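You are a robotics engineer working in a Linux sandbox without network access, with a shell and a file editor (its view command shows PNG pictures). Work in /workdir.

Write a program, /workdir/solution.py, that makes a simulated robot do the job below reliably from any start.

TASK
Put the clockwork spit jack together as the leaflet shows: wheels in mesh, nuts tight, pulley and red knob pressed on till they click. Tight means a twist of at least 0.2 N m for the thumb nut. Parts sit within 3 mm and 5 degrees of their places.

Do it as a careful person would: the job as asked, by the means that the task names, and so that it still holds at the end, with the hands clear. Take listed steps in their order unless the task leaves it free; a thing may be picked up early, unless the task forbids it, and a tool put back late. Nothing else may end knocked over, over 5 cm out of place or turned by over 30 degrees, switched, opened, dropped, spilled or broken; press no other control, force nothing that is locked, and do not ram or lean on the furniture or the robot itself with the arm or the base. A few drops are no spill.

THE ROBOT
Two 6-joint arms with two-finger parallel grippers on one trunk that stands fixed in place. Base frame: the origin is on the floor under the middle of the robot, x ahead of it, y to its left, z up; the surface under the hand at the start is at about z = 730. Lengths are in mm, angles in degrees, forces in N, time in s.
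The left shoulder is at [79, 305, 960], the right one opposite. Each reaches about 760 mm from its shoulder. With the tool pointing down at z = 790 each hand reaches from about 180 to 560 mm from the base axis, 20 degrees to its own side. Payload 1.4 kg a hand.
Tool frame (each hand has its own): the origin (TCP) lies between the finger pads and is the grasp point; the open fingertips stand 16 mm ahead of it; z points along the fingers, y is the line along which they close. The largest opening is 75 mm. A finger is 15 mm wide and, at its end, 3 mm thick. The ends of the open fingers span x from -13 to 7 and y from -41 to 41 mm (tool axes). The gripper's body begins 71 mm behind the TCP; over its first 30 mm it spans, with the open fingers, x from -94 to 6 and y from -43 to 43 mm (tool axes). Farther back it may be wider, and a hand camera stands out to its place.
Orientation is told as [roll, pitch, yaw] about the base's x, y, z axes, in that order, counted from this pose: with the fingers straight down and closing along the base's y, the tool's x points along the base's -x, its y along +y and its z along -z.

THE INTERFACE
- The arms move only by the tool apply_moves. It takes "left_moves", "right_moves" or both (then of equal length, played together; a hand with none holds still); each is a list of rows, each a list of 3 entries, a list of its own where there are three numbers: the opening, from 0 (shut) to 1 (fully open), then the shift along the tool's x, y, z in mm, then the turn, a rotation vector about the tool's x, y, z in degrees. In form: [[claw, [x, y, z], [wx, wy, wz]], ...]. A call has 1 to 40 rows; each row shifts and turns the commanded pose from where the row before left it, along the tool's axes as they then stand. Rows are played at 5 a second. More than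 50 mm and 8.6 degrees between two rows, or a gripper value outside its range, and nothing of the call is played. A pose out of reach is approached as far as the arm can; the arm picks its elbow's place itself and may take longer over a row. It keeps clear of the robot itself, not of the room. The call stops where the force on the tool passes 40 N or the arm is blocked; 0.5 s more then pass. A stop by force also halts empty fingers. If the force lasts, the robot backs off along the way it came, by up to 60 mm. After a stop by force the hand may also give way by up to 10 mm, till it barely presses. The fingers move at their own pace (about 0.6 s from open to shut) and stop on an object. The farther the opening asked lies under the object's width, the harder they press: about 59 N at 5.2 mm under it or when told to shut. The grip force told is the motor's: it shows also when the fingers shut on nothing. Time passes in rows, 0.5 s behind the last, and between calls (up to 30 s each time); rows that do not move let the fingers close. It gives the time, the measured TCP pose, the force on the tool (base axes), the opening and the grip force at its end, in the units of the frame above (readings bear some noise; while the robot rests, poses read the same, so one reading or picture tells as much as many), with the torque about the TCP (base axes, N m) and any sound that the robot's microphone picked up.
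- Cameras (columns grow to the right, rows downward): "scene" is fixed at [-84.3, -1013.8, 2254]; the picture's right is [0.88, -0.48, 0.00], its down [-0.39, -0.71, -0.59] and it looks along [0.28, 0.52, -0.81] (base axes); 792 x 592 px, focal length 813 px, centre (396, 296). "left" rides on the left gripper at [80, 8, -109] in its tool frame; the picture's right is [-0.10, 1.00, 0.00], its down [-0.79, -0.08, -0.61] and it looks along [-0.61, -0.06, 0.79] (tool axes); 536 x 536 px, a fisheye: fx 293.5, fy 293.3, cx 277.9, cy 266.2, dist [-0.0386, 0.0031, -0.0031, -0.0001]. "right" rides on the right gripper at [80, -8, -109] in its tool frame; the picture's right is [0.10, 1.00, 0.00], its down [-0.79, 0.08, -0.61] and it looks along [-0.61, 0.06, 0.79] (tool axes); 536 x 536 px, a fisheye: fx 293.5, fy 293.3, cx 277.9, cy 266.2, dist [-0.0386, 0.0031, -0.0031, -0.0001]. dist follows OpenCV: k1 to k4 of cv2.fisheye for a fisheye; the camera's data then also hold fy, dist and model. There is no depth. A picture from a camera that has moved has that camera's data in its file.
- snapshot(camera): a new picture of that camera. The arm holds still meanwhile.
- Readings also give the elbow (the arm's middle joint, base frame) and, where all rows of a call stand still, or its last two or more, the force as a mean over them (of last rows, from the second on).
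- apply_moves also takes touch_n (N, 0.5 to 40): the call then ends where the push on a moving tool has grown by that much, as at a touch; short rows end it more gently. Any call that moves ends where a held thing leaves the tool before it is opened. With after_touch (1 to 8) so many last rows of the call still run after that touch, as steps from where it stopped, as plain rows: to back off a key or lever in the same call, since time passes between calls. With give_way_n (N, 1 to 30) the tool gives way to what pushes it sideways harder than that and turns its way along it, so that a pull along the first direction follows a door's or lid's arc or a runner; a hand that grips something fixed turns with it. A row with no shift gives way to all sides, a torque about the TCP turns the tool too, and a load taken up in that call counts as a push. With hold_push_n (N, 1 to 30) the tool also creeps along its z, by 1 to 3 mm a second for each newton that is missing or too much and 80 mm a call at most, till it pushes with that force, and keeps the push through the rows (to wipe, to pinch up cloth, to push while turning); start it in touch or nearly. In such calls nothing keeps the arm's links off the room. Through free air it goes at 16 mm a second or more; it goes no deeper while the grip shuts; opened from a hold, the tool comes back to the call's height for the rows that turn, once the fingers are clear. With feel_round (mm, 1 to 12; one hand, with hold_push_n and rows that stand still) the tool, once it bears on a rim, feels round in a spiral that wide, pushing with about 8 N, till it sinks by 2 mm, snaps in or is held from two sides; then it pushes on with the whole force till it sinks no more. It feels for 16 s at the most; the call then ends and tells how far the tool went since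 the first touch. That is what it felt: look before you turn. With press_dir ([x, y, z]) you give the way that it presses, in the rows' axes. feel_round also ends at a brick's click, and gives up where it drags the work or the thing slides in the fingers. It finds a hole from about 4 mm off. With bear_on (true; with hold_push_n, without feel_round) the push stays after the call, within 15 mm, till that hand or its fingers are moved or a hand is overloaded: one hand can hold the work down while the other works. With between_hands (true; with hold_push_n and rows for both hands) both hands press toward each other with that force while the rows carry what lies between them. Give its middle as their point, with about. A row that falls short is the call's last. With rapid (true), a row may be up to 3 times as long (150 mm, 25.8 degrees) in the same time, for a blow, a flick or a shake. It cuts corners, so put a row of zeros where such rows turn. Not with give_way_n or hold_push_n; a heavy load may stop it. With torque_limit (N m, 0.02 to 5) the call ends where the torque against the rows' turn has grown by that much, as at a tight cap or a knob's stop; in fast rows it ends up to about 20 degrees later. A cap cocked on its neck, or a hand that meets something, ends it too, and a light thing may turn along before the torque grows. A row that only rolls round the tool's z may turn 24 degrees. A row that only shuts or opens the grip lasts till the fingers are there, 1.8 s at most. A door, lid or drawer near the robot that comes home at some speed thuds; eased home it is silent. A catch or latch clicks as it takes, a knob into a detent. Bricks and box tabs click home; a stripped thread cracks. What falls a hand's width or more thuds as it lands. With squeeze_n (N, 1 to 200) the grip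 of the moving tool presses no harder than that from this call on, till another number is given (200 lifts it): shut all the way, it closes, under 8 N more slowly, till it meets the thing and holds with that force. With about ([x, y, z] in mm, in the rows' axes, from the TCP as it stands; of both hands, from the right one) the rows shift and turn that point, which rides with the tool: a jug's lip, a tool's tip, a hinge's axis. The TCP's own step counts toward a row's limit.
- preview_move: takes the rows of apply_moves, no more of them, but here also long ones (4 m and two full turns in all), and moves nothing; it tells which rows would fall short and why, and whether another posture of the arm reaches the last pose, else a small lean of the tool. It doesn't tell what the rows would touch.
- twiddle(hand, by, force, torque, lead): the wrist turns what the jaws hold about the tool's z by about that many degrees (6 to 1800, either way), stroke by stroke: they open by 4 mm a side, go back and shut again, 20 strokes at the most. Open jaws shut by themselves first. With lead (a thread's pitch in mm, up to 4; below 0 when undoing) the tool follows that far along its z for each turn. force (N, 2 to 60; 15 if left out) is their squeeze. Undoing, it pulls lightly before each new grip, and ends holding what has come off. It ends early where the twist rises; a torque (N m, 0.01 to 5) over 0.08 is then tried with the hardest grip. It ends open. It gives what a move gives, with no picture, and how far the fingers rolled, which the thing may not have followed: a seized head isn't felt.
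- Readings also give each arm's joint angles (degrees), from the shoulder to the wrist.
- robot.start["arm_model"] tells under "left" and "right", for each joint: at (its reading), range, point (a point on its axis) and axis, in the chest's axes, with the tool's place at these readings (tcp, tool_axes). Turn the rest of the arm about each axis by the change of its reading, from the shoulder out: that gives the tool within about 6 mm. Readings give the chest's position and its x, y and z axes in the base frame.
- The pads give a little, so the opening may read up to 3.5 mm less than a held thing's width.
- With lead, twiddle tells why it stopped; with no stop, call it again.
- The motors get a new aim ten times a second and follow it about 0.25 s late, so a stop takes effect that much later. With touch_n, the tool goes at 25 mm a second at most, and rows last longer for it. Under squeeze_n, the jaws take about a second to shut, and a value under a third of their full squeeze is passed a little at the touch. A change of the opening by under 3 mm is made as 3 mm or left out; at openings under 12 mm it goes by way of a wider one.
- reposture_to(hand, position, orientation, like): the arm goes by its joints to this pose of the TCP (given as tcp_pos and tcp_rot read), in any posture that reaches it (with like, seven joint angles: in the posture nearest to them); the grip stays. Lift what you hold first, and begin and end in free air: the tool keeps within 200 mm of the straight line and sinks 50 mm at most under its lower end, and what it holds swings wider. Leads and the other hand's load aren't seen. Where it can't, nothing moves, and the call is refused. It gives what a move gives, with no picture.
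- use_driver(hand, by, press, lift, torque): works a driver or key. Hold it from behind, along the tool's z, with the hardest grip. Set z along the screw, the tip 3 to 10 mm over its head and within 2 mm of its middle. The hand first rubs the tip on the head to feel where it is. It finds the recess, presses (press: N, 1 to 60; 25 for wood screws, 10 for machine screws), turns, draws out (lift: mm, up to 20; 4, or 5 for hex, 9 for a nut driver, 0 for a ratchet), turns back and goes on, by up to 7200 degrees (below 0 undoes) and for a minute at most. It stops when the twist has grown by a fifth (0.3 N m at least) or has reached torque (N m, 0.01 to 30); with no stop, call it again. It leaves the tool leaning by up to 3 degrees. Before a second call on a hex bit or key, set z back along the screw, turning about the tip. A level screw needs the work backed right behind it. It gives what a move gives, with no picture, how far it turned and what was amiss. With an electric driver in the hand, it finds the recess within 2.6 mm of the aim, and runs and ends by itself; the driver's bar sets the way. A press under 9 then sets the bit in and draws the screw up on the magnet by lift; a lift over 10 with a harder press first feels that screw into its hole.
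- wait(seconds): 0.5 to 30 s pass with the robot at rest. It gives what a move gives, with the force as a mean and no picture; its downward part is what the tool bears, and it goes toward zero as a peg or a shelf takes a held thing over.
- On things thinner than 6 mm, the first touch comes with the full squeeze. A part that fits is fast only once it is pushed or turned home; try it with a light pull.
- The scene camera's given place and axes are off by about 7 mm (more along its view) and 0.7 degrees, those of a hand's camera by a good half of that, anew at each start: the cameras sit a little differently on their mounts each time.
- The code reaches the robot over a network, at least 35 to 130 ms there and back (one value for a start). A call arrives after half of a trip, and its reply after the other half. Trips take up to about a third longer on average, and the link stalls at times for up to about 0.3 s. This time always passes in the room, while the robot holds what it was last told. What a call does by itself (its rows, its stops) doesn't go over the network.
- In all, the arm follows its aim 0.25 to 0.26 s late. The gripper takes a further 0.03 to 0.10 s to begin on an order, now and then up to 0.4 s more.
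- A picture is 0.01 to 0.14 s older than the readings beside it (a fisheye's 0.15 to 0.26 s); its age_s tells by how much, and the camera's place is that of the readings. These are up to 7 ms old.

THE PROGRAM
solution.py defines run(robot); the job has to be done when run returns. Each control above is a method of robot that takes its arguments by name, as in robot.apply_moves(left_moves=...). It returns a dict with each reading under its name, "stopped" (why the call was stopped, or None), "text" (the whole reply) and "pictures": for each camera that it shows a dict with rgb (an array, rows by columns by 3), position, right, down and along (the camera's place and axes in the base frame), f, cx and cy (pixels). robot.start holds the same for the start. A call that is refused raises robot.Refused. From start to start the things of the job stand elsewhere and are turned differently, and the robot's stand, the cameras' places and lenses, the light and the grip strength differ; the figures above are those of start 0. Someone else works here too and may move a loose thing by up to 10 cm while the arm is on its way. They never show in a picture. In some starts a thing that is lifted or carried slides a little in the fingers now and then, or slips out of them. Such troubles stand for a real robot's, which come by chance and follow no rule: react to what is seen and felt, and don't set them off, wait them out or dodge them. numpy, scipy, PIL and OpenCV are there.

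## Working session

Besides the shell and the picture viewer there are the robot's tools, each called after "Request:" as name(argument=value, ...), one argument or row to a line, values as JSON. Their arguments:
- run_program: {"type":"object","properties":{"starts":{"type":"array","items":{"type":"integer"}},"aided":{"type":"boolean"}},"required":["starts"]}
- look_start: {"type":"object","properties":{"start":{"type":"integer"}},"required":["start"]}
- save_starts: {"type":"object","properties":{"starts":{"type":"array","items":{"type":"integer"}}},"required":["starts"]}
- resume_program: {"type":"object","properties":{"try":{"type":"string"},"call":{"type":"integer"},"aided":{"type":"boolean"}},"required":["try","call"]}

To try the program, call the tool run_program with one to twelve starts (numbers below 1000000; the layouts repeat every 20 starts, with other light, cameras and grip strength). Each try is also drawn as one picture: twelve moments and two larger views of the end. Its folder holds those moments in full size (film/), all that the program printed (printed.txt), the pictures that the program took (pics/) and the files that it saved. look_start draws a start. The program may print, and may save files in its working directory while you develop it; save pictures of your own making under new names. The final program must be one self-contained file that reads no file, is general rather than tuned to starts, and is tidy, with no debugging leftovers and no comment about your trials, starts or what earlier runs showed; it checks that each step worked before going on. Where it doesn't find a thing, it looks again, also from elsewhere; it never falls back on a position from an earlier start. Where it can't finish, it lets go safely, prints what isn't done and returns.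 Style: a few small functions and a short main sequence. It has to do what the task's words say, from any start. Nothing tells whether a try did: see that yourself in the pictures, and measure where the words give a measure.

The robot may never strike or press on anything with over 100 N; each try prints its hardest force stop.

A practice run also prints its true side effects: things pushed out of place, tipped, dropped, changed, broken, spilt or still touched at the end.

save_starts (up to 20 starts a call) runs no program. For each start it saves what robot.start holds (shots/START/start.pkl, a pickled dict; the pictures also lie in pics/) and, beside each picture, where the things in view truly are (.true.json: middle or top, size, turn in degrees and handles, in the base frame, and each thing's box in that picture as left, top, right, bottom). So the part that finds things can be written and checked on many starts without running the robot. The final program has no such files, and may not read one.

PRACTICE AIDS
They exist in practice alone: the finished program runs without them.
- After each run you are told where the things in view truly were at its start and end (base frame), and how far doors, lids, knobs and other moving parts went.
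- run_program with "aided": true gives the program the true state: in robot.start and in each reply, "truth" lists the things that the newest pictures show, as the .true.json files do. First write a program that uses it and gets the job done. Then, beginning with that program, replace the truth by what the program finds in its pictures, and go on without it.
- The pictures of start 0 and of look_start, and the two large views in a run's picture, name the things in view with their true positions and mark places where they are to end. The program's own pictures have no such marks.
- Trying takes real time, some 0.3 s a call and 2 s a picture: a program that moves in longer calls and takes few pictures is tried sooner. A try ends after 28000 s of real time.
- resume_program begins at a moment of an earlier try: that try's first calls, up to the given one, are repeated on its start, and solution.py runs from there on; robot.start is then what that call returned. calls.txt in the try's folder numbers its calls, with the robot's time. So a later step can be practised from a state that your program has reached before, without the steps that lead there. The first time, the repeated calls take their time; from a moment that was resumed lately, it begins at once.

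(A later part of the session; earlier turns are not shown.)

```bash
cd /workdir && for d in runs/03[1-9]* runs/040*; do grep -n -B6 -A1 -E "has slipped|SLID" $d/log.txt | sed -E 's/array//g' | cut -c1-150 | sed "s|^|${d#runs/} |" | grep -v anchor; done | head -120
```

```text
031_start13 622-[500] l 1 {'squeeze_n': 60} [344.9, -116.7, 754.1] F [0.2, -1.6, 1.0] M [0.07, -0.02, 0.03] w 24.5 57.9 
031_start13 623-[501] l 4  [347.2, -114.3, 771.6] F [1.0, 0.2, -1.6] M [-0.04, 0.04, 0.0] w 24.5 58.1 
031_start13 624-[502] ## in hand (21, ([-0.8, -0.2,  0.6,  0.1,  0.5,  0. ])) (22, ([-1. , -0.2,  1.5,  0.1,  3.9,  0.1])) 
031_start13 625-[502] ## next True 1.4 0
031_start13 626-[502] ## next True 1.4 0
031_start13 627-[503] l 39  [229.6, 119.9, 840.8] F [0.5, -0.3, -0.3] M [0.02, 0.0, 0.01] w 24.5 57.9 
031_start13 628:[504] ## in hand (30, ([-0.2, -0.1,  0.3,  0.1, -0.8,  0. ])) (52, ([ 1.4, -0.2, -0.3, -0. ,  8.3,  0.1])) SLID
031_start13 629-[504] ## jack 0.51 [-0.5 -0.7  1.5  0.1  0.1  0.1]
031_start17 1141-[940] r 4  [408.0, -276.4, 748.8] F [-0.2, -0.3, 0.4] M [0.0, 0.03, -0.01] w 44.0 0.0 
031_start17 1142-[941] r 2  [409.1, -276.2, 748.7] F [-0.3, 1.5, 0.2] M [0.02, 0.0, -0.01] w 44.0 0.1 
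031_start17 1143-[942] r 2  [411.8, -277.0, 749.6] F [-1.6, 0.2, 0.8] M [-0.02, -0.03, -0.05] w 44.0 0.0 
031_start17 1144-[942] ## at [-1.   0.2 -0.6] [-0.5 -1.3  1.1 -0.7  0.3  0.4]
031_start17 1145-[943] r 1 {'squeeze_n': 60} [411.8, -276.7, 749.7] F [-0.6, 0.1, 1.1] M [-0.01, 0.01, 0.01] w 28.4 60.0 
031_start17 1146-[944] r 4  [413.7, -277.2, 773.2] F [-0.3, 0.8, -1.8] M [-0.02, -0.05, -0.04] w 28.4 59.3 
031_start17 1147:[945] ## in hand (15, ([-0.2, -0. ,  0.2, -0.1, -0.1,  0. ])) (27, ([ -0.2,  -0.1,   9.2,   0.1, -11.1,   0. ])) SLID
031_start17 1148-[945] ## next True 1.6 0
031_start17 1149-[945] ## next True 1.6 0
031_start17 1150-[946] r 40  [349.4, -99.8, 854.0] F [-3.4, -0.8, -0.3] M [0.07, -0.02, 0.0] w 28.4 59.7 
031_start17 1151-[947] r 22  [292.6, 3.9, 854.8] F [0.0, -0.7, 0.5] M [0.02, 0.03, 0.02] w 28.4 59.2 
031_start17 1152:[948] ## in hand (34, ([ 0.1, -0.3,  0.1,  0.1, -0.7, -0.1])) (81, ([ -2. ,  -0.5,  -9.9,   0. , -24.4,  -0.2])) SLID
031_start17 1153-[948] ## jack 0.49 [0.4 1.7 1.8 0.2 0.1 0.1]
031_start9 317-[265] l 4  [510.5, 574.2, 798.7] F [1.1, 0.4, -1.3] M [-0.02, -0.04, 0.0] w 15.0 52.8 
031_start9 318-[266] ## in hand (50, ([-0.4,  0. , -0. ,  0.1, -0.2, -0. ])) (47, ([-0.3,  0. , -0. , -0. , -0.1,  0. ])) 
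031_start9 319-[266] ## next True 0.9 0
031_start9 320-[266] ## next True 0.9 0
031_start9 321-[267] l 40  [440.8, 188.2, 897.8] F [0.5, -0.5, -0.6] M [0.0, -0.01, 0.02] w 14.8 52.1 
031_start9 322-[268] l 24  [240.9, 90.5, 875.6] F [1.5, -1.0, 0.1] M [0.04, 0.04, 0.0] w 14.1 51.8 
031_start9 323:[269] ## in hand (23, ([-0.4,  0.1,  0.7,  0.1, -0.4, -0.1])) (43, ([-5.7, -0.3,  3.4,  0.1, -7.7,  0. ])) SLID
031_start9 324-[269] ## jack 0.45 [-0.1  0.6  1.7 -0.2  0.1  0. ]
032_start4 312-[274] l 2  [423.4, 42.8, 760.6] F [-1.3, 1.0, 0.1] M [0.0, 0.02, 0.01] w 29.7 0.1 
032_start4 313-[275] l 2  [427.1, 41.9, 762.1] F [1.5, -1.9, -1.0] M [-0.02, -0.01, -0.01] w 29.7 0.1 
032_start4 314-[276] l 3  [425.1, 43.7, 748.0] F [0.2, 0.2, 0.3] M [0.02, 0.03, 0.0] w 29.7 0.0 
032_start4 315-[276] ## at [ 0.9 -0.5  1.7] [-0.5  0.1  0.3 -0.4  0.1 -0.4]
032_start4 316-[277] l 1 {'squeeze_n': 60} [425.0, 43.9, 748.0] F [-1.0, 0.4, 1.7] M [-0.02, -0.01, -0.03] w 14.1 54.6 
032_start4 317-[278] l 4  [425.4, 44.3, 770.9] F [0.3, -0.8, -1.7] M [-0.05, -0.03, 0.01] w 14.1 54.7 
032_start4 318:[279] ## in hand (7, ([-0.7,  0.6,  0.4, -0. ,  0.2, -0.6])) (53, ([ 5. ,  0.2, -0. , -0. , -0.5, -0.1])) SLID
032_start4 319-[279] ## next False 17.0 90
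032_start4 --
032_start4 525-[435] ## approach bridge right 860 [-2.4 -2.4 -1.   0.   0.  -0.3] 9.6 [43.1 -1.2 24.3] [ 0.4  0.3 -0.9]
032_start4 526-[436] r 5  [631.5, -444.0, 791.8] F [-1.9, -0.1, 1.3] M [0.03, -0.01, 0.03] w 23.1 0.1 
032_start4 527-[437] r 4  [631.2, -445.3, 777.7] F [3.9, -1.2, 2.0] M [0.02, 0.04, -0.02] w 23.1 0.1 
032_start4 528-[437] ## at [0.1 0.4 1.5] [ 0.1  0.3 -1.3  0.8  0.1 -0.5]
032_start4 529-[438] r 1 {'squeeze_n': 60} [632.3, -444.9, 777.5] F [1.0, 1.1, 2.6] M [0.15, -0.08, -0.01] w 9.2 55.0 
032_start4 530-[439] r 5  [628.1, -444.1, 792.7] F [-4.2, 1.2, -5.8] M [-0.17, -0.05, 0.01] w 9.5 55.5 
032_start4 531:[440] ## in hand (130, ([-0.3, -0.3,  2.5, -1.1, -1.9, -0.9])) (645, ([ 2.1, -1.1,  3. , -0.8, -6.4, -1.4])) SLID
032_start4 532-[440] ## next True 1.9 0
032_start5 164-[165] l 1 {'squeeze_n': 60} [601.0, 470.7, 776.1] F [-1.6, 0.3, 0.7] M [0.02, 0.02, -0.04] w 8.7 56.5 
032_start5 165-[166] l 4  [602.0, 471.8, 794.5] F [-0.1, -1.6, -2.8] M [0.04, -0.03, 0.0] w 8.7 57.2 
032_start5 166-[167] ## in hand (68, ([-0.1,  0. , -1.1,  0. ,  0.5,  0.1])) (65, ([ 0. ,  0.1, -1.3, -0. ,  0.5,  0.2])) 
032_start5 167-[167] ## next False 6.4 0
032_start5 168-[168] l 40  [632.1, -23.8, 881.2] F [3.0, -1.9, -0.6] M [-0.01, 0.07, -0.01] w 8.7 56.7 
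032_start5 169-[169] l 19  [507.4, -187.7, 826.0] F [-0.2, -0.9, -0.3] M [-0.02, 0.04, 0.0] w 8.7 56.6 
032_start5 170:[170] ## in hand (-11, ([-0.2, -0.4,  0.3,  0. , -0.5, -0.2])) (13, ([-4.4, -0.8,  5.7,  0.1,  6.2, -0.9])) SLID
032_start5 171-[171] l 7  [495.8, -188.2, 807.5] F [-0.9, 0.2, 1.2] M [0.0, 0.04, -0.04] w 8.7 57.4 
034_start12 93-[108] l 1 {'squeeze_n': 60} [352.0, -13.3, 746.6] F [0.7, 0.8, 0.1] M [0.0, -0.03, 0.04] w 24.5 51.0 
034_start12 94-[109] l 4  [356.1, -11.3, 765.9] F [-0.1, 0.2, -2.0] M [-0.04, -0.01, 0.01] w 24.5 50.9 
034_start12 95-[110] ## in hand (37, ([-0.3, -0.4,  0.2,  0.1, -0.3,  0. ])) (60, ([ 1.9, -0.2, -2.1, -0. ,  6.2,  0. ])) 
034_start12 96-[110] ## next False 0.6 0
034_start12 97-[110] ## next False 0.6 0
034_start12 98-[111] l 40  [358.8, -12.4, 816.7] F [-0.5, -0.1, -2.1] M [-0.07, -0.03, 0.01] w 0.0 39.5 !! stopped in row 5 (left hand): the held thing left the t
034_start12 99:[111] ## TROUBLE the thumb nut has slipped out of the fingers
034_start12 100-[112] l 1  [358.3, -12.7, 816.3] F [0.1, 0.4, 0.1] M [0.01, -0.01, -0.02] w 15.8 0.1 
034_start12 --
034_start12 938-[794] l 2  [436.5, 199.1, 771.8] F [0.9, -0.6, -0.8] M [0.02, -0.03, 0.01] w 38.9 0.1 
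034_start12 939-[795] l 3  [438.0, 197.5, 758.4] F [0.4, -0.2, 0.5] M [-0.01, 0.02, -0.02] w 38.9 0.1 
034_start12 940-[796] l 2  [437.2, 199.2, 759.8] F [1.3, -0.1, -1.3] M [-0.03, -0.02, 0.04] w 38.9 0.0 
034_start12 941-[796] ## at [-0.6  0.2  0.3] [-0.2 -0.4 -0.2  0.2  0.  -0.2]
034_start12 942-[797] l 1 {'squeeze_n': 60} [437.7, 199.3, 761.2] F [1.3, 0.5, 0.7] M [-0.02, 0.04, 0.0] w 24.5 51.1 
034_start12 943-[798] l 4  [436.8, 199.3, 780.3] F [-0.8, -0.5, -1.8] M [0.0, -0.04, 0.0] w 0.0 38.8 !! stopped in row 4 (left hand): the held thing left the tool
034_start12 944:[798] ## TROUBLE the thumb nut has slipped out of the fingers
034_start12 945-[799] l 1  [436.6, 199.0, 780.1] F [0.5, 0.2, -0.6] M [0.0, 0.0, -0.03] w 15.8 0.0 
040_start11 786-[633] ## in hand (78, ([-0.3,  0.2, -0.1, -0.1,  2.4,  0. ])) (91, ([ 0.1,  0.2, -0.3, -0.1,  3.9,  0. ])) 
040_start11 787-[633] ## next True 0.8 0
040_start11 788-[633] ## next True 0.8 0
040_start11 790-[635] r 40  [306.9, -77.6, 850.6] F [2.0, 1.0, -1.3] M [0.0, 0.02, 0.05] w 24.4 57.0 
040_start11 791-[636] r 1  [306.8, -77.6, 850.6] F [1.7, 1.3, -0.1] M [0.02, 0.0, 0.01] w 24.4 57.0 
040_start11 792:[637] ## in hand (7, ([ 2.4, -0.2,  0.3,  0.1, -0.7, -0.1])) (57, ([ 1. ,  0.1,  5.2, -0.2,  1.3,  0.1])) SLID
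040_start11 793-[637] ## jack 0.44 [ 1.3  0.2  3.  -0.1 -0.2  0.4]
040_start4 429-[388] l 2  [329.1, 307.7, 747.9] F [-0.1, 0.5, -1.2] M [0.01, 0.06, 0.0] w 29.3 0.0 
040_start4 430-[389] l 2  [327.6, 306.2, 746.1] F [0.9, 1.3, 1.7] M [0.03, 0.03, -0.03] w 29.5 0.5 
040_start4 431-[389] ## at [-0.5 -0.1  0.8] [ 0.1 -0.1  0.   0.1 -0.   0.1]
040_start4 432-[390] l 1 {'squeeze_n': 60} [327.1, 305.7, 746.4] F [0.1, 1.5, 1.2] M [0.06, 0.04, -0.02] w 14.1 55.5 
040_start4 433-[391] l 4  [326.8, 304.7, 768.7] F [-0.3, -0.3, -1.3] M [0.02, -0.03, 0.02] w 0.0 38.2 !! stopped in row 4 (left hand): the held thing left the to
040_start4 435:[392] ## TROUBLE the pillar has slipped out of the fingers
040_start4 436-[393] l 1  [326.7, 304.9, 768.3] F [0.4, 0.2, -0.1] M [0.0, 0.0, -0.03] w 16.1 0.0 grep: runs/033_start0/log.txt: No such file or directory
```

```bash
cd /workdir && grep -h "## at " runs/034*/log.txt runs/040*/log.txt | sed -E 's/.*## at \[([^]]*)\].*/\1/' | awk '{n=sqrt($1*$1+$2*$2+$3*$3); if(n>2.6) print n, $0}' | sort -n | tr '\n' ';'; grep -h "## at " runs/034*/log.txt runs/040*/log.txt | wc -l; grep -h "## down " runs/03[14]*/log.txt runs/040*/log.txt | cut -c1-90; cat src/57_find.py
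```

```text
2.63249  0.4  0.1 -2.6;2.63249 -1.2 -1.5 -1.8;2.67395 0.3 2.5 0.9;2.68514  0.3 -0.6  2.6;2.71846 -0.1  0.3 -2.7;2.91719  0.3 -0.1 -2.9;3.03315  2.  -0.6  2.2;3.04138 -1.4  0.  -2.7;3.13847 -2.9 -0.  -1.2;3.24654  1.8 -0.1 -2.7;3.37343 -2.1  1.1 -2.4;3.48999 -1.7  2.  -2.3;3.81314  1.9  0.2 -3.3;4.09145 -2.8 -0.7 -2.9;4.1 -3.2 -0.9 -2.4;4.36119 -0.7 -0.2 -4.3;4.53431 -1.6 -0.6 -4.2;5.34603  1.6 -0.1  5.1;5.49545 -4.2  1.  -3.4;5.71489 -1.7  2.4 -4.9;5.92453  3.  -0.3  5.1;5.98164  0.9 -0.4 -5.9;6.05475 -5.2 -1.1 -2.9;6.07289 5.4 1.4 2.4;7.3171  0.7 -1.1 -7.2;8.86848 -3.9 -3.8 -7. ;9.39095 -6.3  1.9 -6.7;10.8894  6.8 -0.3  8.5;16.4554 -14.2  -0.5  -8.3;16.5605  -7.8  -0.5 -14.6;17.4817 -12.4   3.2 -11.9;17.8846 -12.1   3.1 -12.8;21.761 -16.8  -1.9 -13.7;36.3474  -7.8  -0.2 -35.5;56.0519 -49.5  21.6  15. ;213
[105] ## down [ 9.  -5.5  6.1 -0.9 -0.4 -0.2] [ -3.3   3.7 -10.6]
[331] ## down [ 1.4 -3.   3.  -1.3 -0.3  0.7] [-0.8 -0.6  3.4]
[105] ## down [-3.1 -8.   2.1 -0.1 -0.1 -0.1] [  2.    2.1 -10.4]
[110] ## down [-0.3  1.5  2.4 -0.3 -0.2  0.1] [-2.2  2.9 -8.8]
[370] ## down [ 3.5 -0.  -1.5  0.1 -0.1  0.2] [-0.1  0.2  2.8]
[1014] ## down [ 2.3  0.  -3.3 -0.1  0.   0.1] [-2.8  0.   4.9]
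[1148] ## down [-2.6  0.   0.   0.   0.9 -0.1] [-1.4  0.9  8.3]
[104] ## down [ 3.9 -2.8  1.7 -0.2 -0.1  0.1] [-2.9  3.5 -7.8]
[365] ## down [-0.4  0.6  1.2  0.3  0.1 -0. ] [-1.8 -0.5  4.9]
[103] ## down [ 0.6  1.2  1.6 -0.   0.1  0.1] [ 0.1  1.8 -5.4]
[351] ## down [ 3.4 -4.4 -0.2 -1.  -0.6 -0. ] [-0.6  1.6  1.7]
[107] ## down [ 1.4  1.8  2.9  0.2 -0.2 -0. ] [-2.7 -2.5 -7.5]
[868] ## down [ 1.1  0.4 -1.2 -0.  -1.1  0.1] [-1.  -0.1  1.5]
[931] ## down [ 0.2 -0.3  0.4 -0.   0.3  0.1] [1.4 0.4 3.3]
[116] ## down [17.  10.  11.7  1.3 -1.4 -0.5] [ -1.6  -1.  -11.1]
[128] ## down [-1.5  2.   1.8  0.1  0.5  0.1] [ 0.   3.1 -2. ]
[305] ## down [ 1.8 -0.3 -0.7 -0.3 -0.3  0.2] [-2.1 -0.1  3.1]
[750] ## down [-0.8 -1.5  0.6 -0.  -0.1  0.2] [-2.8 -0.6  3.9]
[777] ## down [ 0.7 -1.   1.9 -0.6 -0.3  0.1] [-3.7 -0.1  2.7]
[107] ## down [-3.4  4.3  0.5  0.4  0.4 -0. ] [-1.4  1.7 -0.3]
[126] ## down [ 1.1 -2.   2.  -0.2 -0.   0. ] [-1.2  0.2 -8.4]
[353] ## down [-2.1  0.2 -0.1  0.1  0.3  0.1] [-1.9  0.4  0.4]
[419] ## down [ 0.1  1.2  1.3  0.4 -0.   0.1] [-0.2  0.3  1.7]
[113] ## down [15.4 11.3 11.   1.4 -1.2  0. ] [ -3.2  -2.6 -12.1]
[241] ## down [ 2.6 -1.8 -0.2 -0.6 -0.3  0.3] [-1.3  0.1  2.1]
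[334] ## down [20.2 24.8 10.5  2.7 -2.   0.5] [-4.2 -1.4 -0.5]
[110] ## down [14.3  4.3  2.9 -0.2 -0.8 -0.8] [ -4.2  -3.1 -11.1]
[130] ## down [ 1.2 -1.5  4.6 -0.3 -0.2  0.1] [-4.   4.5 -9.9]
[332] ## down [15.9  1.2 11.  -0.7 -1.8 -0. ] [-3.6  0.  -2.9]
[844] ## down [-7.3 -3.  -1.4 -0.4  0.5 -0.1] [2.9 0.3 3.7]
[877] ## down [-0.7 -4.4 -4.5 -0.8  0.2  0.1] [1.5 4.  2.6]
[1002] ## down [-18.8 -10.   -1.   -0.6   1.    0.1] [2.9 1.2 2.3]
[1099] ## down [-12.1  -6.4  -1.5  -1.3   2.1   0.1] [-3.1 -1.6  2. ]
[1193] ## down [-9.  -3.5 -1.2 -0.7  1.6 -0. ] [-2.9 -1.8  4.4]
[1291] ## down [-9.8 -5.  -2.1 -0.1  0.1 -0.1] [3.2 2.2 2.9]
[1482] ## down [-9.9  4.6 -0.9  0.7  1.1 -0.4] [-0.7  0.   2.6]
[155] ## down [ 1.6  2.4  3.4  0.1 -0.2  0.2] [-2.8 -4.3 -7.8]
[359] ## down [ 6.1  3.4  8.1  1.6 -1.3 -0.1] [-0.3 -1.9  1.8]
[199] ## down [ 5.7 -7.   8.3 -0.1  0.   0.2] [ -2.6   0.7 -10.1]
[235] ## down [ 6.9  5.1  5.1  0.4 -0.4 -0.1] [-2.2 -3.2 -8.7]
[1175] ## down [-0.5 -1.1 -0.5 -0.  -0.1 -0. ] [-0.8 -0.1  2.1]
[1208] ## down [ 2.3  1.6 -0.3  0.7 -0.6  0.1] [-2.4 -2.4  2.5]
[156] ## down [ 2.7 -1.5  4.7 -0.3 -0.   0.1] [ -3.2   3.7 -10.3]
[435] ## down [ 2.1 -0.9 -0.6 -0.3 -0.5  0. ] [-0.6  0.5  1.7]
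[725] ## down [ 2.3 -0.5 -0.5 -0.1 -0.3 -0.2] [-0.7 -0.1  1.4]
[154] ## down [-3.6 -4.9  2.8 -0.1  0.1  0.1] [ 2.6  2.2 -9.9]
[1056] ## down [ 0.1 -1.8  0.8 -0.1 -0.  -0.1] [ 1.6 -0.9  5.5]
[1092] ## down [ 0.3  0.7 -0.5  0.6 -0.5 -0. ] [ 0.3 -0.4  2.3]
[156] ## down [ 2.3  2.2  4.1  0.2 -0.2 -0.1] [ -4.1  -3.4 -11.6]
[302] ## down [ 2.  -1.   1.  -0.9 -1.  -0.4] [-1.5  1.6  2.6]
[366] ## down [-1.7  1.4  1.6  0.3  0.4 -0.1] [-0.4 -1.   7.3]
[434] ## down [ 3.8 -2.5  0.5 -0.2 -0.4  0.1] [-5.1  4.6  2. ]
[469] ## down [ 1.5 -1.2  0.2 -1.   0.1  0.3] [-2.9 -1.4  1.4]
[589] ## down [ 6.4  0.5 13.4  0.7 -1.8  0.2] [-3.3 -1.2  4.6]
[156] ## down [ 3.6  3.5  2.3  0.2 -0.  -0.1] [ -0.4  -2.9 -10. ]
[176] ## down [ 2.1 -1.9  4.9 -0.2 -0.1 -0. ] [  0.8   2.1 -10. ]
[395] ## down [ 6.6 -1.9  9.5 -0.3 -1.7  0.1] [-1.8  0.3  4.2]
[727] ## down [ 0.4 -0.6 -3.3  0.  -0.1 -0. ] [0.3 0.8 2. ]
# ---------------------------------------------------------------- telling the parts apart

# For each stuff, the mean of its tints against the mat's, and their spread.
TINTS = np.array([[(0.01, 0.66, -0.94, 1.8), (0.04, 0.17, 0.42, 0.7)], [(0.03, 0.04, -0.56, 2.1), (0.03, 0.10, 0.35, 0.6)],
                  [(0.05, 0.06, -1.70, 2.0), (0.08, 0.14, 0.37, 0.7)], [(-0.04, -0.19, -1.5, 1.3), (0.03, 0.06, 0.45, 0.7)],
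                  [(0.48, 0.47, -1.28, 2.1), (0.10, 0.15, 0.30, 0.6)], [(0.11, 0.46, -0.99, 2.2), (0.04, 0.14, 0.42, 0.7)],
                  [(0.10, 0.44, -0.49, 1.4), (0.03, 0.06, 0.29, 0.6)], [(0.85, 0.06, -1.11, 2.4), (0.22, 0.09, 0.39, 0.6)],
                  [(0.00, 0.01, -0.10, 0.8), (0.02, 0.04, 0.25, 0.35)], [(0.11, 0.32, -0.42, 0.85), (0.04, 0.05, 0.24, 0.35)]], np.float32)
HALF, SHIFT = 50, 8    # the maps' half width in cells, and how many cells a match may shift
FACE_AREA = 8.0        # square millimetres of face that count like one millimetre of edge


def white_of(views, mat):
    """The mat's tints in the pictures of one camera."""
    points = carry(mat.T, [[x, y, 0] for x in range(-110, 111, 20) for y in range(-430, 431, 20)])
    tints = np.concatenate([sample(view.tints(), view.project(points)[None])[0][view.sees(points)] for view in views])
    return np.median(tints, 0) * np.float32([1, 1, 1, 0])


@lru_cache(40)
def stuffs_in(view):
    """For every other pixel, how much speaks for each stuff, from -1 to 1; last, how likely it isn't mat or table."""
    tints = (view.tints() - view.arm.white)[::2, ::2]
    odds = np.dstack([1 / np.prod((1 + ((tints - mean) / spread) ** 2 / 5) ** 3 * spread, 2) for mean, spread in TINTS])
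    odds /= odds.sum(2, keepdims=True)
    parts = odds[..., :MAT].sum(2)
    odds[..., STEEL] += 0.06 * odds[..., [WOOD, BEECH, BRONZE]].sum(2)    # it may mirror the table
    clues = np.dstack([np.clip(np.log(odds[..., :MAT] + 1e-6) / 2.5 + 1, -1, 1), parts])
    return (100 * clues).astype(np.int8)


def pick_out(image, pixels):
    column, row = np.clip(pixels.round().astype(int), 0, len(image) - 1).transpose(-1, *range(pixels.ndim - 1))
    return image[row, column]


def clutter(views, grid, bodies):
    """How surely something besides the bodies stands on each point of a level grid."""
    points = grid[:, :, None] + np.outer([-6, 6, 20, 34, 44], UP)
    pixels, votes, voters = np.indices((268, 268)).T.reshape(-1, 2) * 2.0, 0, 0
    for view in views:
        free = view.sees(view.eye + 900 * view.rays(pixels), bodies[1:]).reshape(268, 268).astype(np.uint8)
        column, row = (view.trace(*bodies[0], spacing=1.5)[1] / 2).round().astype(int).T
        free[row, column] = 0
        at = view.project(points) / 2
        weight = pick_out(cv2.erode(free, np.ones((5, 5))), at) * np.clip((400 - np.linalg.norm(points - view.eye, axis=-1)) / 100, 0, 1)
        votes, voters = votes + weight * pick_out(stuffs_in(view)[..., -1], at) / 100, voters + weight
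    share = cv2.GaussianBlur(votes, (0, 0), 1.2) / (cv2.GaussianBlur(voters, (0, 0), 1.2) + 0.5)
    return cv2.GaussianBlur(np.maximum(share.max(2), 1.3 * share.mean(2)), (0, 0), 1)


def directions(step):
    """Unit vectors all round, about so many degrees apart."""
    tilts = np.linspace(0, 180, 2 * round(90 / step) + 1)
    return np.array([turn(UP, azimuth) @ turn([0, 1, 0], tilt)[:, 2] for tilt in tilts
                     for azimuth in np.linspace(0, 360, int(360 / step * np.sin(np.radians(tilt))) + 1, endpoint=False)])


SIGHTS = directions(14)


@cache
def attitudes(kind):
    """The axes that a part may have, closely enough for a first match."""
    step, spins = (8 if kind.shape.radius > 22 else 12), (1 if len(kind.spins) > 2 else 18 // len(kind.spins))
    standing = [turn(UP, yaw) for yaw in range(0, 360 // len(kind.spins), 5 if spins > 1 else 360)]
    ways = [way for way in directions(step)[1:] if kind.weight < 3 and (kind.flip is None or way[2] > -0.1)]
    return np.array(standing + [swing(UP, way) @ turn(UP, 20 * k) for way in ways for k in range(spins)], np.float32)


@cache
def looks(kind):
    """From each of the SIGHTS: points on the part's edges and their directions, points on its faces and their stuffs, and what each counts."""
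    shape, found = kind.shape, []
    for way in SIGHTS:
        eye, step = shape.middle + 300 * way, shape.radius / 12
        points, along = shape.outline(np.eye(4), eye, step)
        shown = shape.cast(np.eye(4), eye, unit(points - eye))[0] > np.linalg.norm(points - eye, axis=1) - 0.8
        rays = unit(shape.middle + (np.indices((25, 25, 1)).T.reshape(-1, 3) - [12, 12, 0]) @ swing(UP, way).T * step - eye)
        depth, stuff = shape.cast(np.eye(4), eye, rays)
        edge, face = (np.flatnonzero(ok)[np.linspace(0, ok.sum() - 1, count).astype(int)] for ok, count in ((shown, 56), (stuff >= 0, 28)))
        found.append((np.vstack([points[edge], eye + rays[face] * depth[face, None]]), along[edge], stuff[face],
                      [shown.sum() * step / 56, (stuff >= 0).sum() * step ** 2 / 28 / FACE_AREA]))
    return [np.array(column, np.float32) for column in zip(*found)]


class Evidence:
    """What speaks in a view for edges in eight directions and for each stuff, on a level plane round a centre."""

    def __init__(self, view, centre, blockers, cell=1.6):
        self.eye, self.centre, self.cell = view.eye.astype(np.float32), centre, cell
        picture, grid = top_view(view, centre[:2] - (HALF + 0.25) * cell, centre[:2] + (HALF - 0.5) * cell, centre[2], cell / 2)
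        slopes, grid, angles = slopes_of(picture), grid[::2, ::2] + [cell / 4, cell / 4, 0], np.arange(8) * np.pi / 4
        across = np.maximum(2 * slopes @ np.float32([np.cos(angles), -np.sin(angles)]) - np.linalg.norm(slopes, axis=2, keepdims=True), 0)
        edges = cv2.resize(cv2.GaussianBlur(across / (across + 3.5 ** 2), (0, 0), 0.9), grid.shape[:2], interpolation=cv2.INTER_AREA)
        edges = 2 * (edges - 0.7 * cv2.GaussianBlur(edges, (0, 0), 2.5)) - 0.2
        free = view.sees((1.2 * grid - 0.2 * view.eye).reshape(-1, 3), blockers).reshape(*grid.shape[:2], 1)
        maps = np.dstack([60 * edges, 0.6 * pick_out(stuffs_in(view), view.project(grid) / 2)[..., :MAT]]) * free
        self.windows = sliding_window_view(maps.transpose(2, 0, 1).astype(np.int8, order="C"), (2 * SHIFT + 1,) * 2, (1, 2))

    def support(self, kind, poses):
        """For each pose and each level shift of it, how many millimetres of edge, or their worth in faces, bear it out."""
        poses = poses.astype(np.float32)
        R, eye, centre = poses[:, :3, :3], self.eye, self.centre
        sights = (np.einsum("nji,nj->ni", R, eye - poses[:, :3, 3]) - kind.shape.middle) @ SIGHTS.T
        points, along, stuff, worth = (column[sights.argmax(1)] for column in looks(kind))
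        rays, along = carry_all(poses, points) - eye, along @ R.transpose(0, 2, 1)
        slant = rays[..., :2] / (rays[..., 2:] + 1e-6)
        cells = (eye[:2] + slant * (centre[2] - eye[2]) - centre[:2]) / self.cell + (HALF - SHIFT + 0.5)
        cells = np.clip(cells, 0, 2 * (HALF - SHIFT) - 1).astype(int)
        along = along[..., :2] - slant[:, :along.shape[1]] * along[..., 2:]
        channel = np.c_[np.round(np.arctan2(along[..., 1], along[..., 0]) * 8 / np.pi) % 8, 8 + stuff].astype(int)
        parts = np.split(self.windows[channel, cells[..., 0], cells[..., 1]], [along.shape[1]], 1)
        return sum(part.sum(1, dtype=np.int16) * (worth[:, k, None, None] / 60) for k, part in enumerate(parts))


def cell_for(kind):
    return max(1.6, kind.shape.radius / 32)


def matches(kind, R, floors, clues):
    """The best few poses of a part that has one of the axes R and rests on one of the floors, with their support by the clues."""
    poses = np.tile(np.eye(4, dtype=np.float32), (len(floors), len(R), 1, 1))
    poses[..., :3, :3], poses[..., :2, 3] = R, clues[0].centre[:2] - (R @ kind.shape.middle)[:, :2]
    poses[..., 2, 3] = np.subtract.outer(floors, (R[:, 2] @ kind.shape.corners.T).min(1))
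    poses, scores = poses.reshape(-1, 4, 4), 0
    for k, clue in enumerate(clues):
        scores = scores + np.concatenate([clue.support(kind, part) for part in np.array_split(poses, len(poses) // 300 + 1)])
        best = np.argsort(-scores.max((1, 2)))[:max(30, len(poses) // (4 if k else 1))]
        poses, scores = poses[best], scores[best]
    shifts = np.transpose(np.unravel_index(scores.reshape(len(poses), -1).argmax(1), scores.shape[1:])) - SHIFT
    poses[:, :2, 3] += shifts * clues[0].cell
    return poses.astype(float), scores.max((1, 2)) / len(clues)


def recognise(kind, R, centre, floors, views, blockers):
    """How much speaks for a part near the centre, and its likeliest pose; R are the axes to begin from."""
    clues, guesses, best = [Evidence(view, centre, blockers, cell_for(kind)) for view in views], [], (0.0, None)
    for T in matches(kind, R, floors, clues)[0]:
        if all((np.array(kind.apart(T, other)) > (3, 20)).any() or upright(T, 1) != upright(other, 1) for other in guesses):
            guesses.append(T)
    for guess in guesses[:5] + [T for T in guesses[5:] if upright(T, 1)][:1]:
        tilt = 0.3 if abs(guess[2, 2]) > 0.9998 else 8 if len(views) > 1 else 2
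        T, share, _ = fit(kind.shape, guess, views, np.array([3, 3, 0.7 + tilt / 10, tilt, tilt, 8]), (3, 2, 1.5, 1, 1, 1), blockers)
        borne = np.mean([clue.support(kind, T[None])[0, SHIFT, SHIFT] for clue in clues])
        usual = 1.15 if upright(guess, 1) else 1 if T[2, 2] > -0.3 or kind.flip is not None else 0.9
        best = max(best, (share * borne * usual, kind.nearest(T, guess)), key=lambda b: b[0])
    return best


def best_views(views, point, count=6):
    """The views that show a point nearest and from the most sides."""
    around = point + 22 * np.vstack([np.eye(3), -np.eye(3)])
    merits = {view: view.sees(around).mean() ** 2 / np.linalg.norm(view.eye - point) ** 2 for view in views}
    chosen = []
    while len(chosen) < count and max(merits.values(), default=0) > 450 ** -2:
        chosen.append(max(merits, key=merits.get))
        merits = {view: merit * min(1, 0.5 + angle_between(view.eye - point, chosen[-1].eye - point) / 60) for view, merit in merits.items() if view not in chosen}
    return chosen
```

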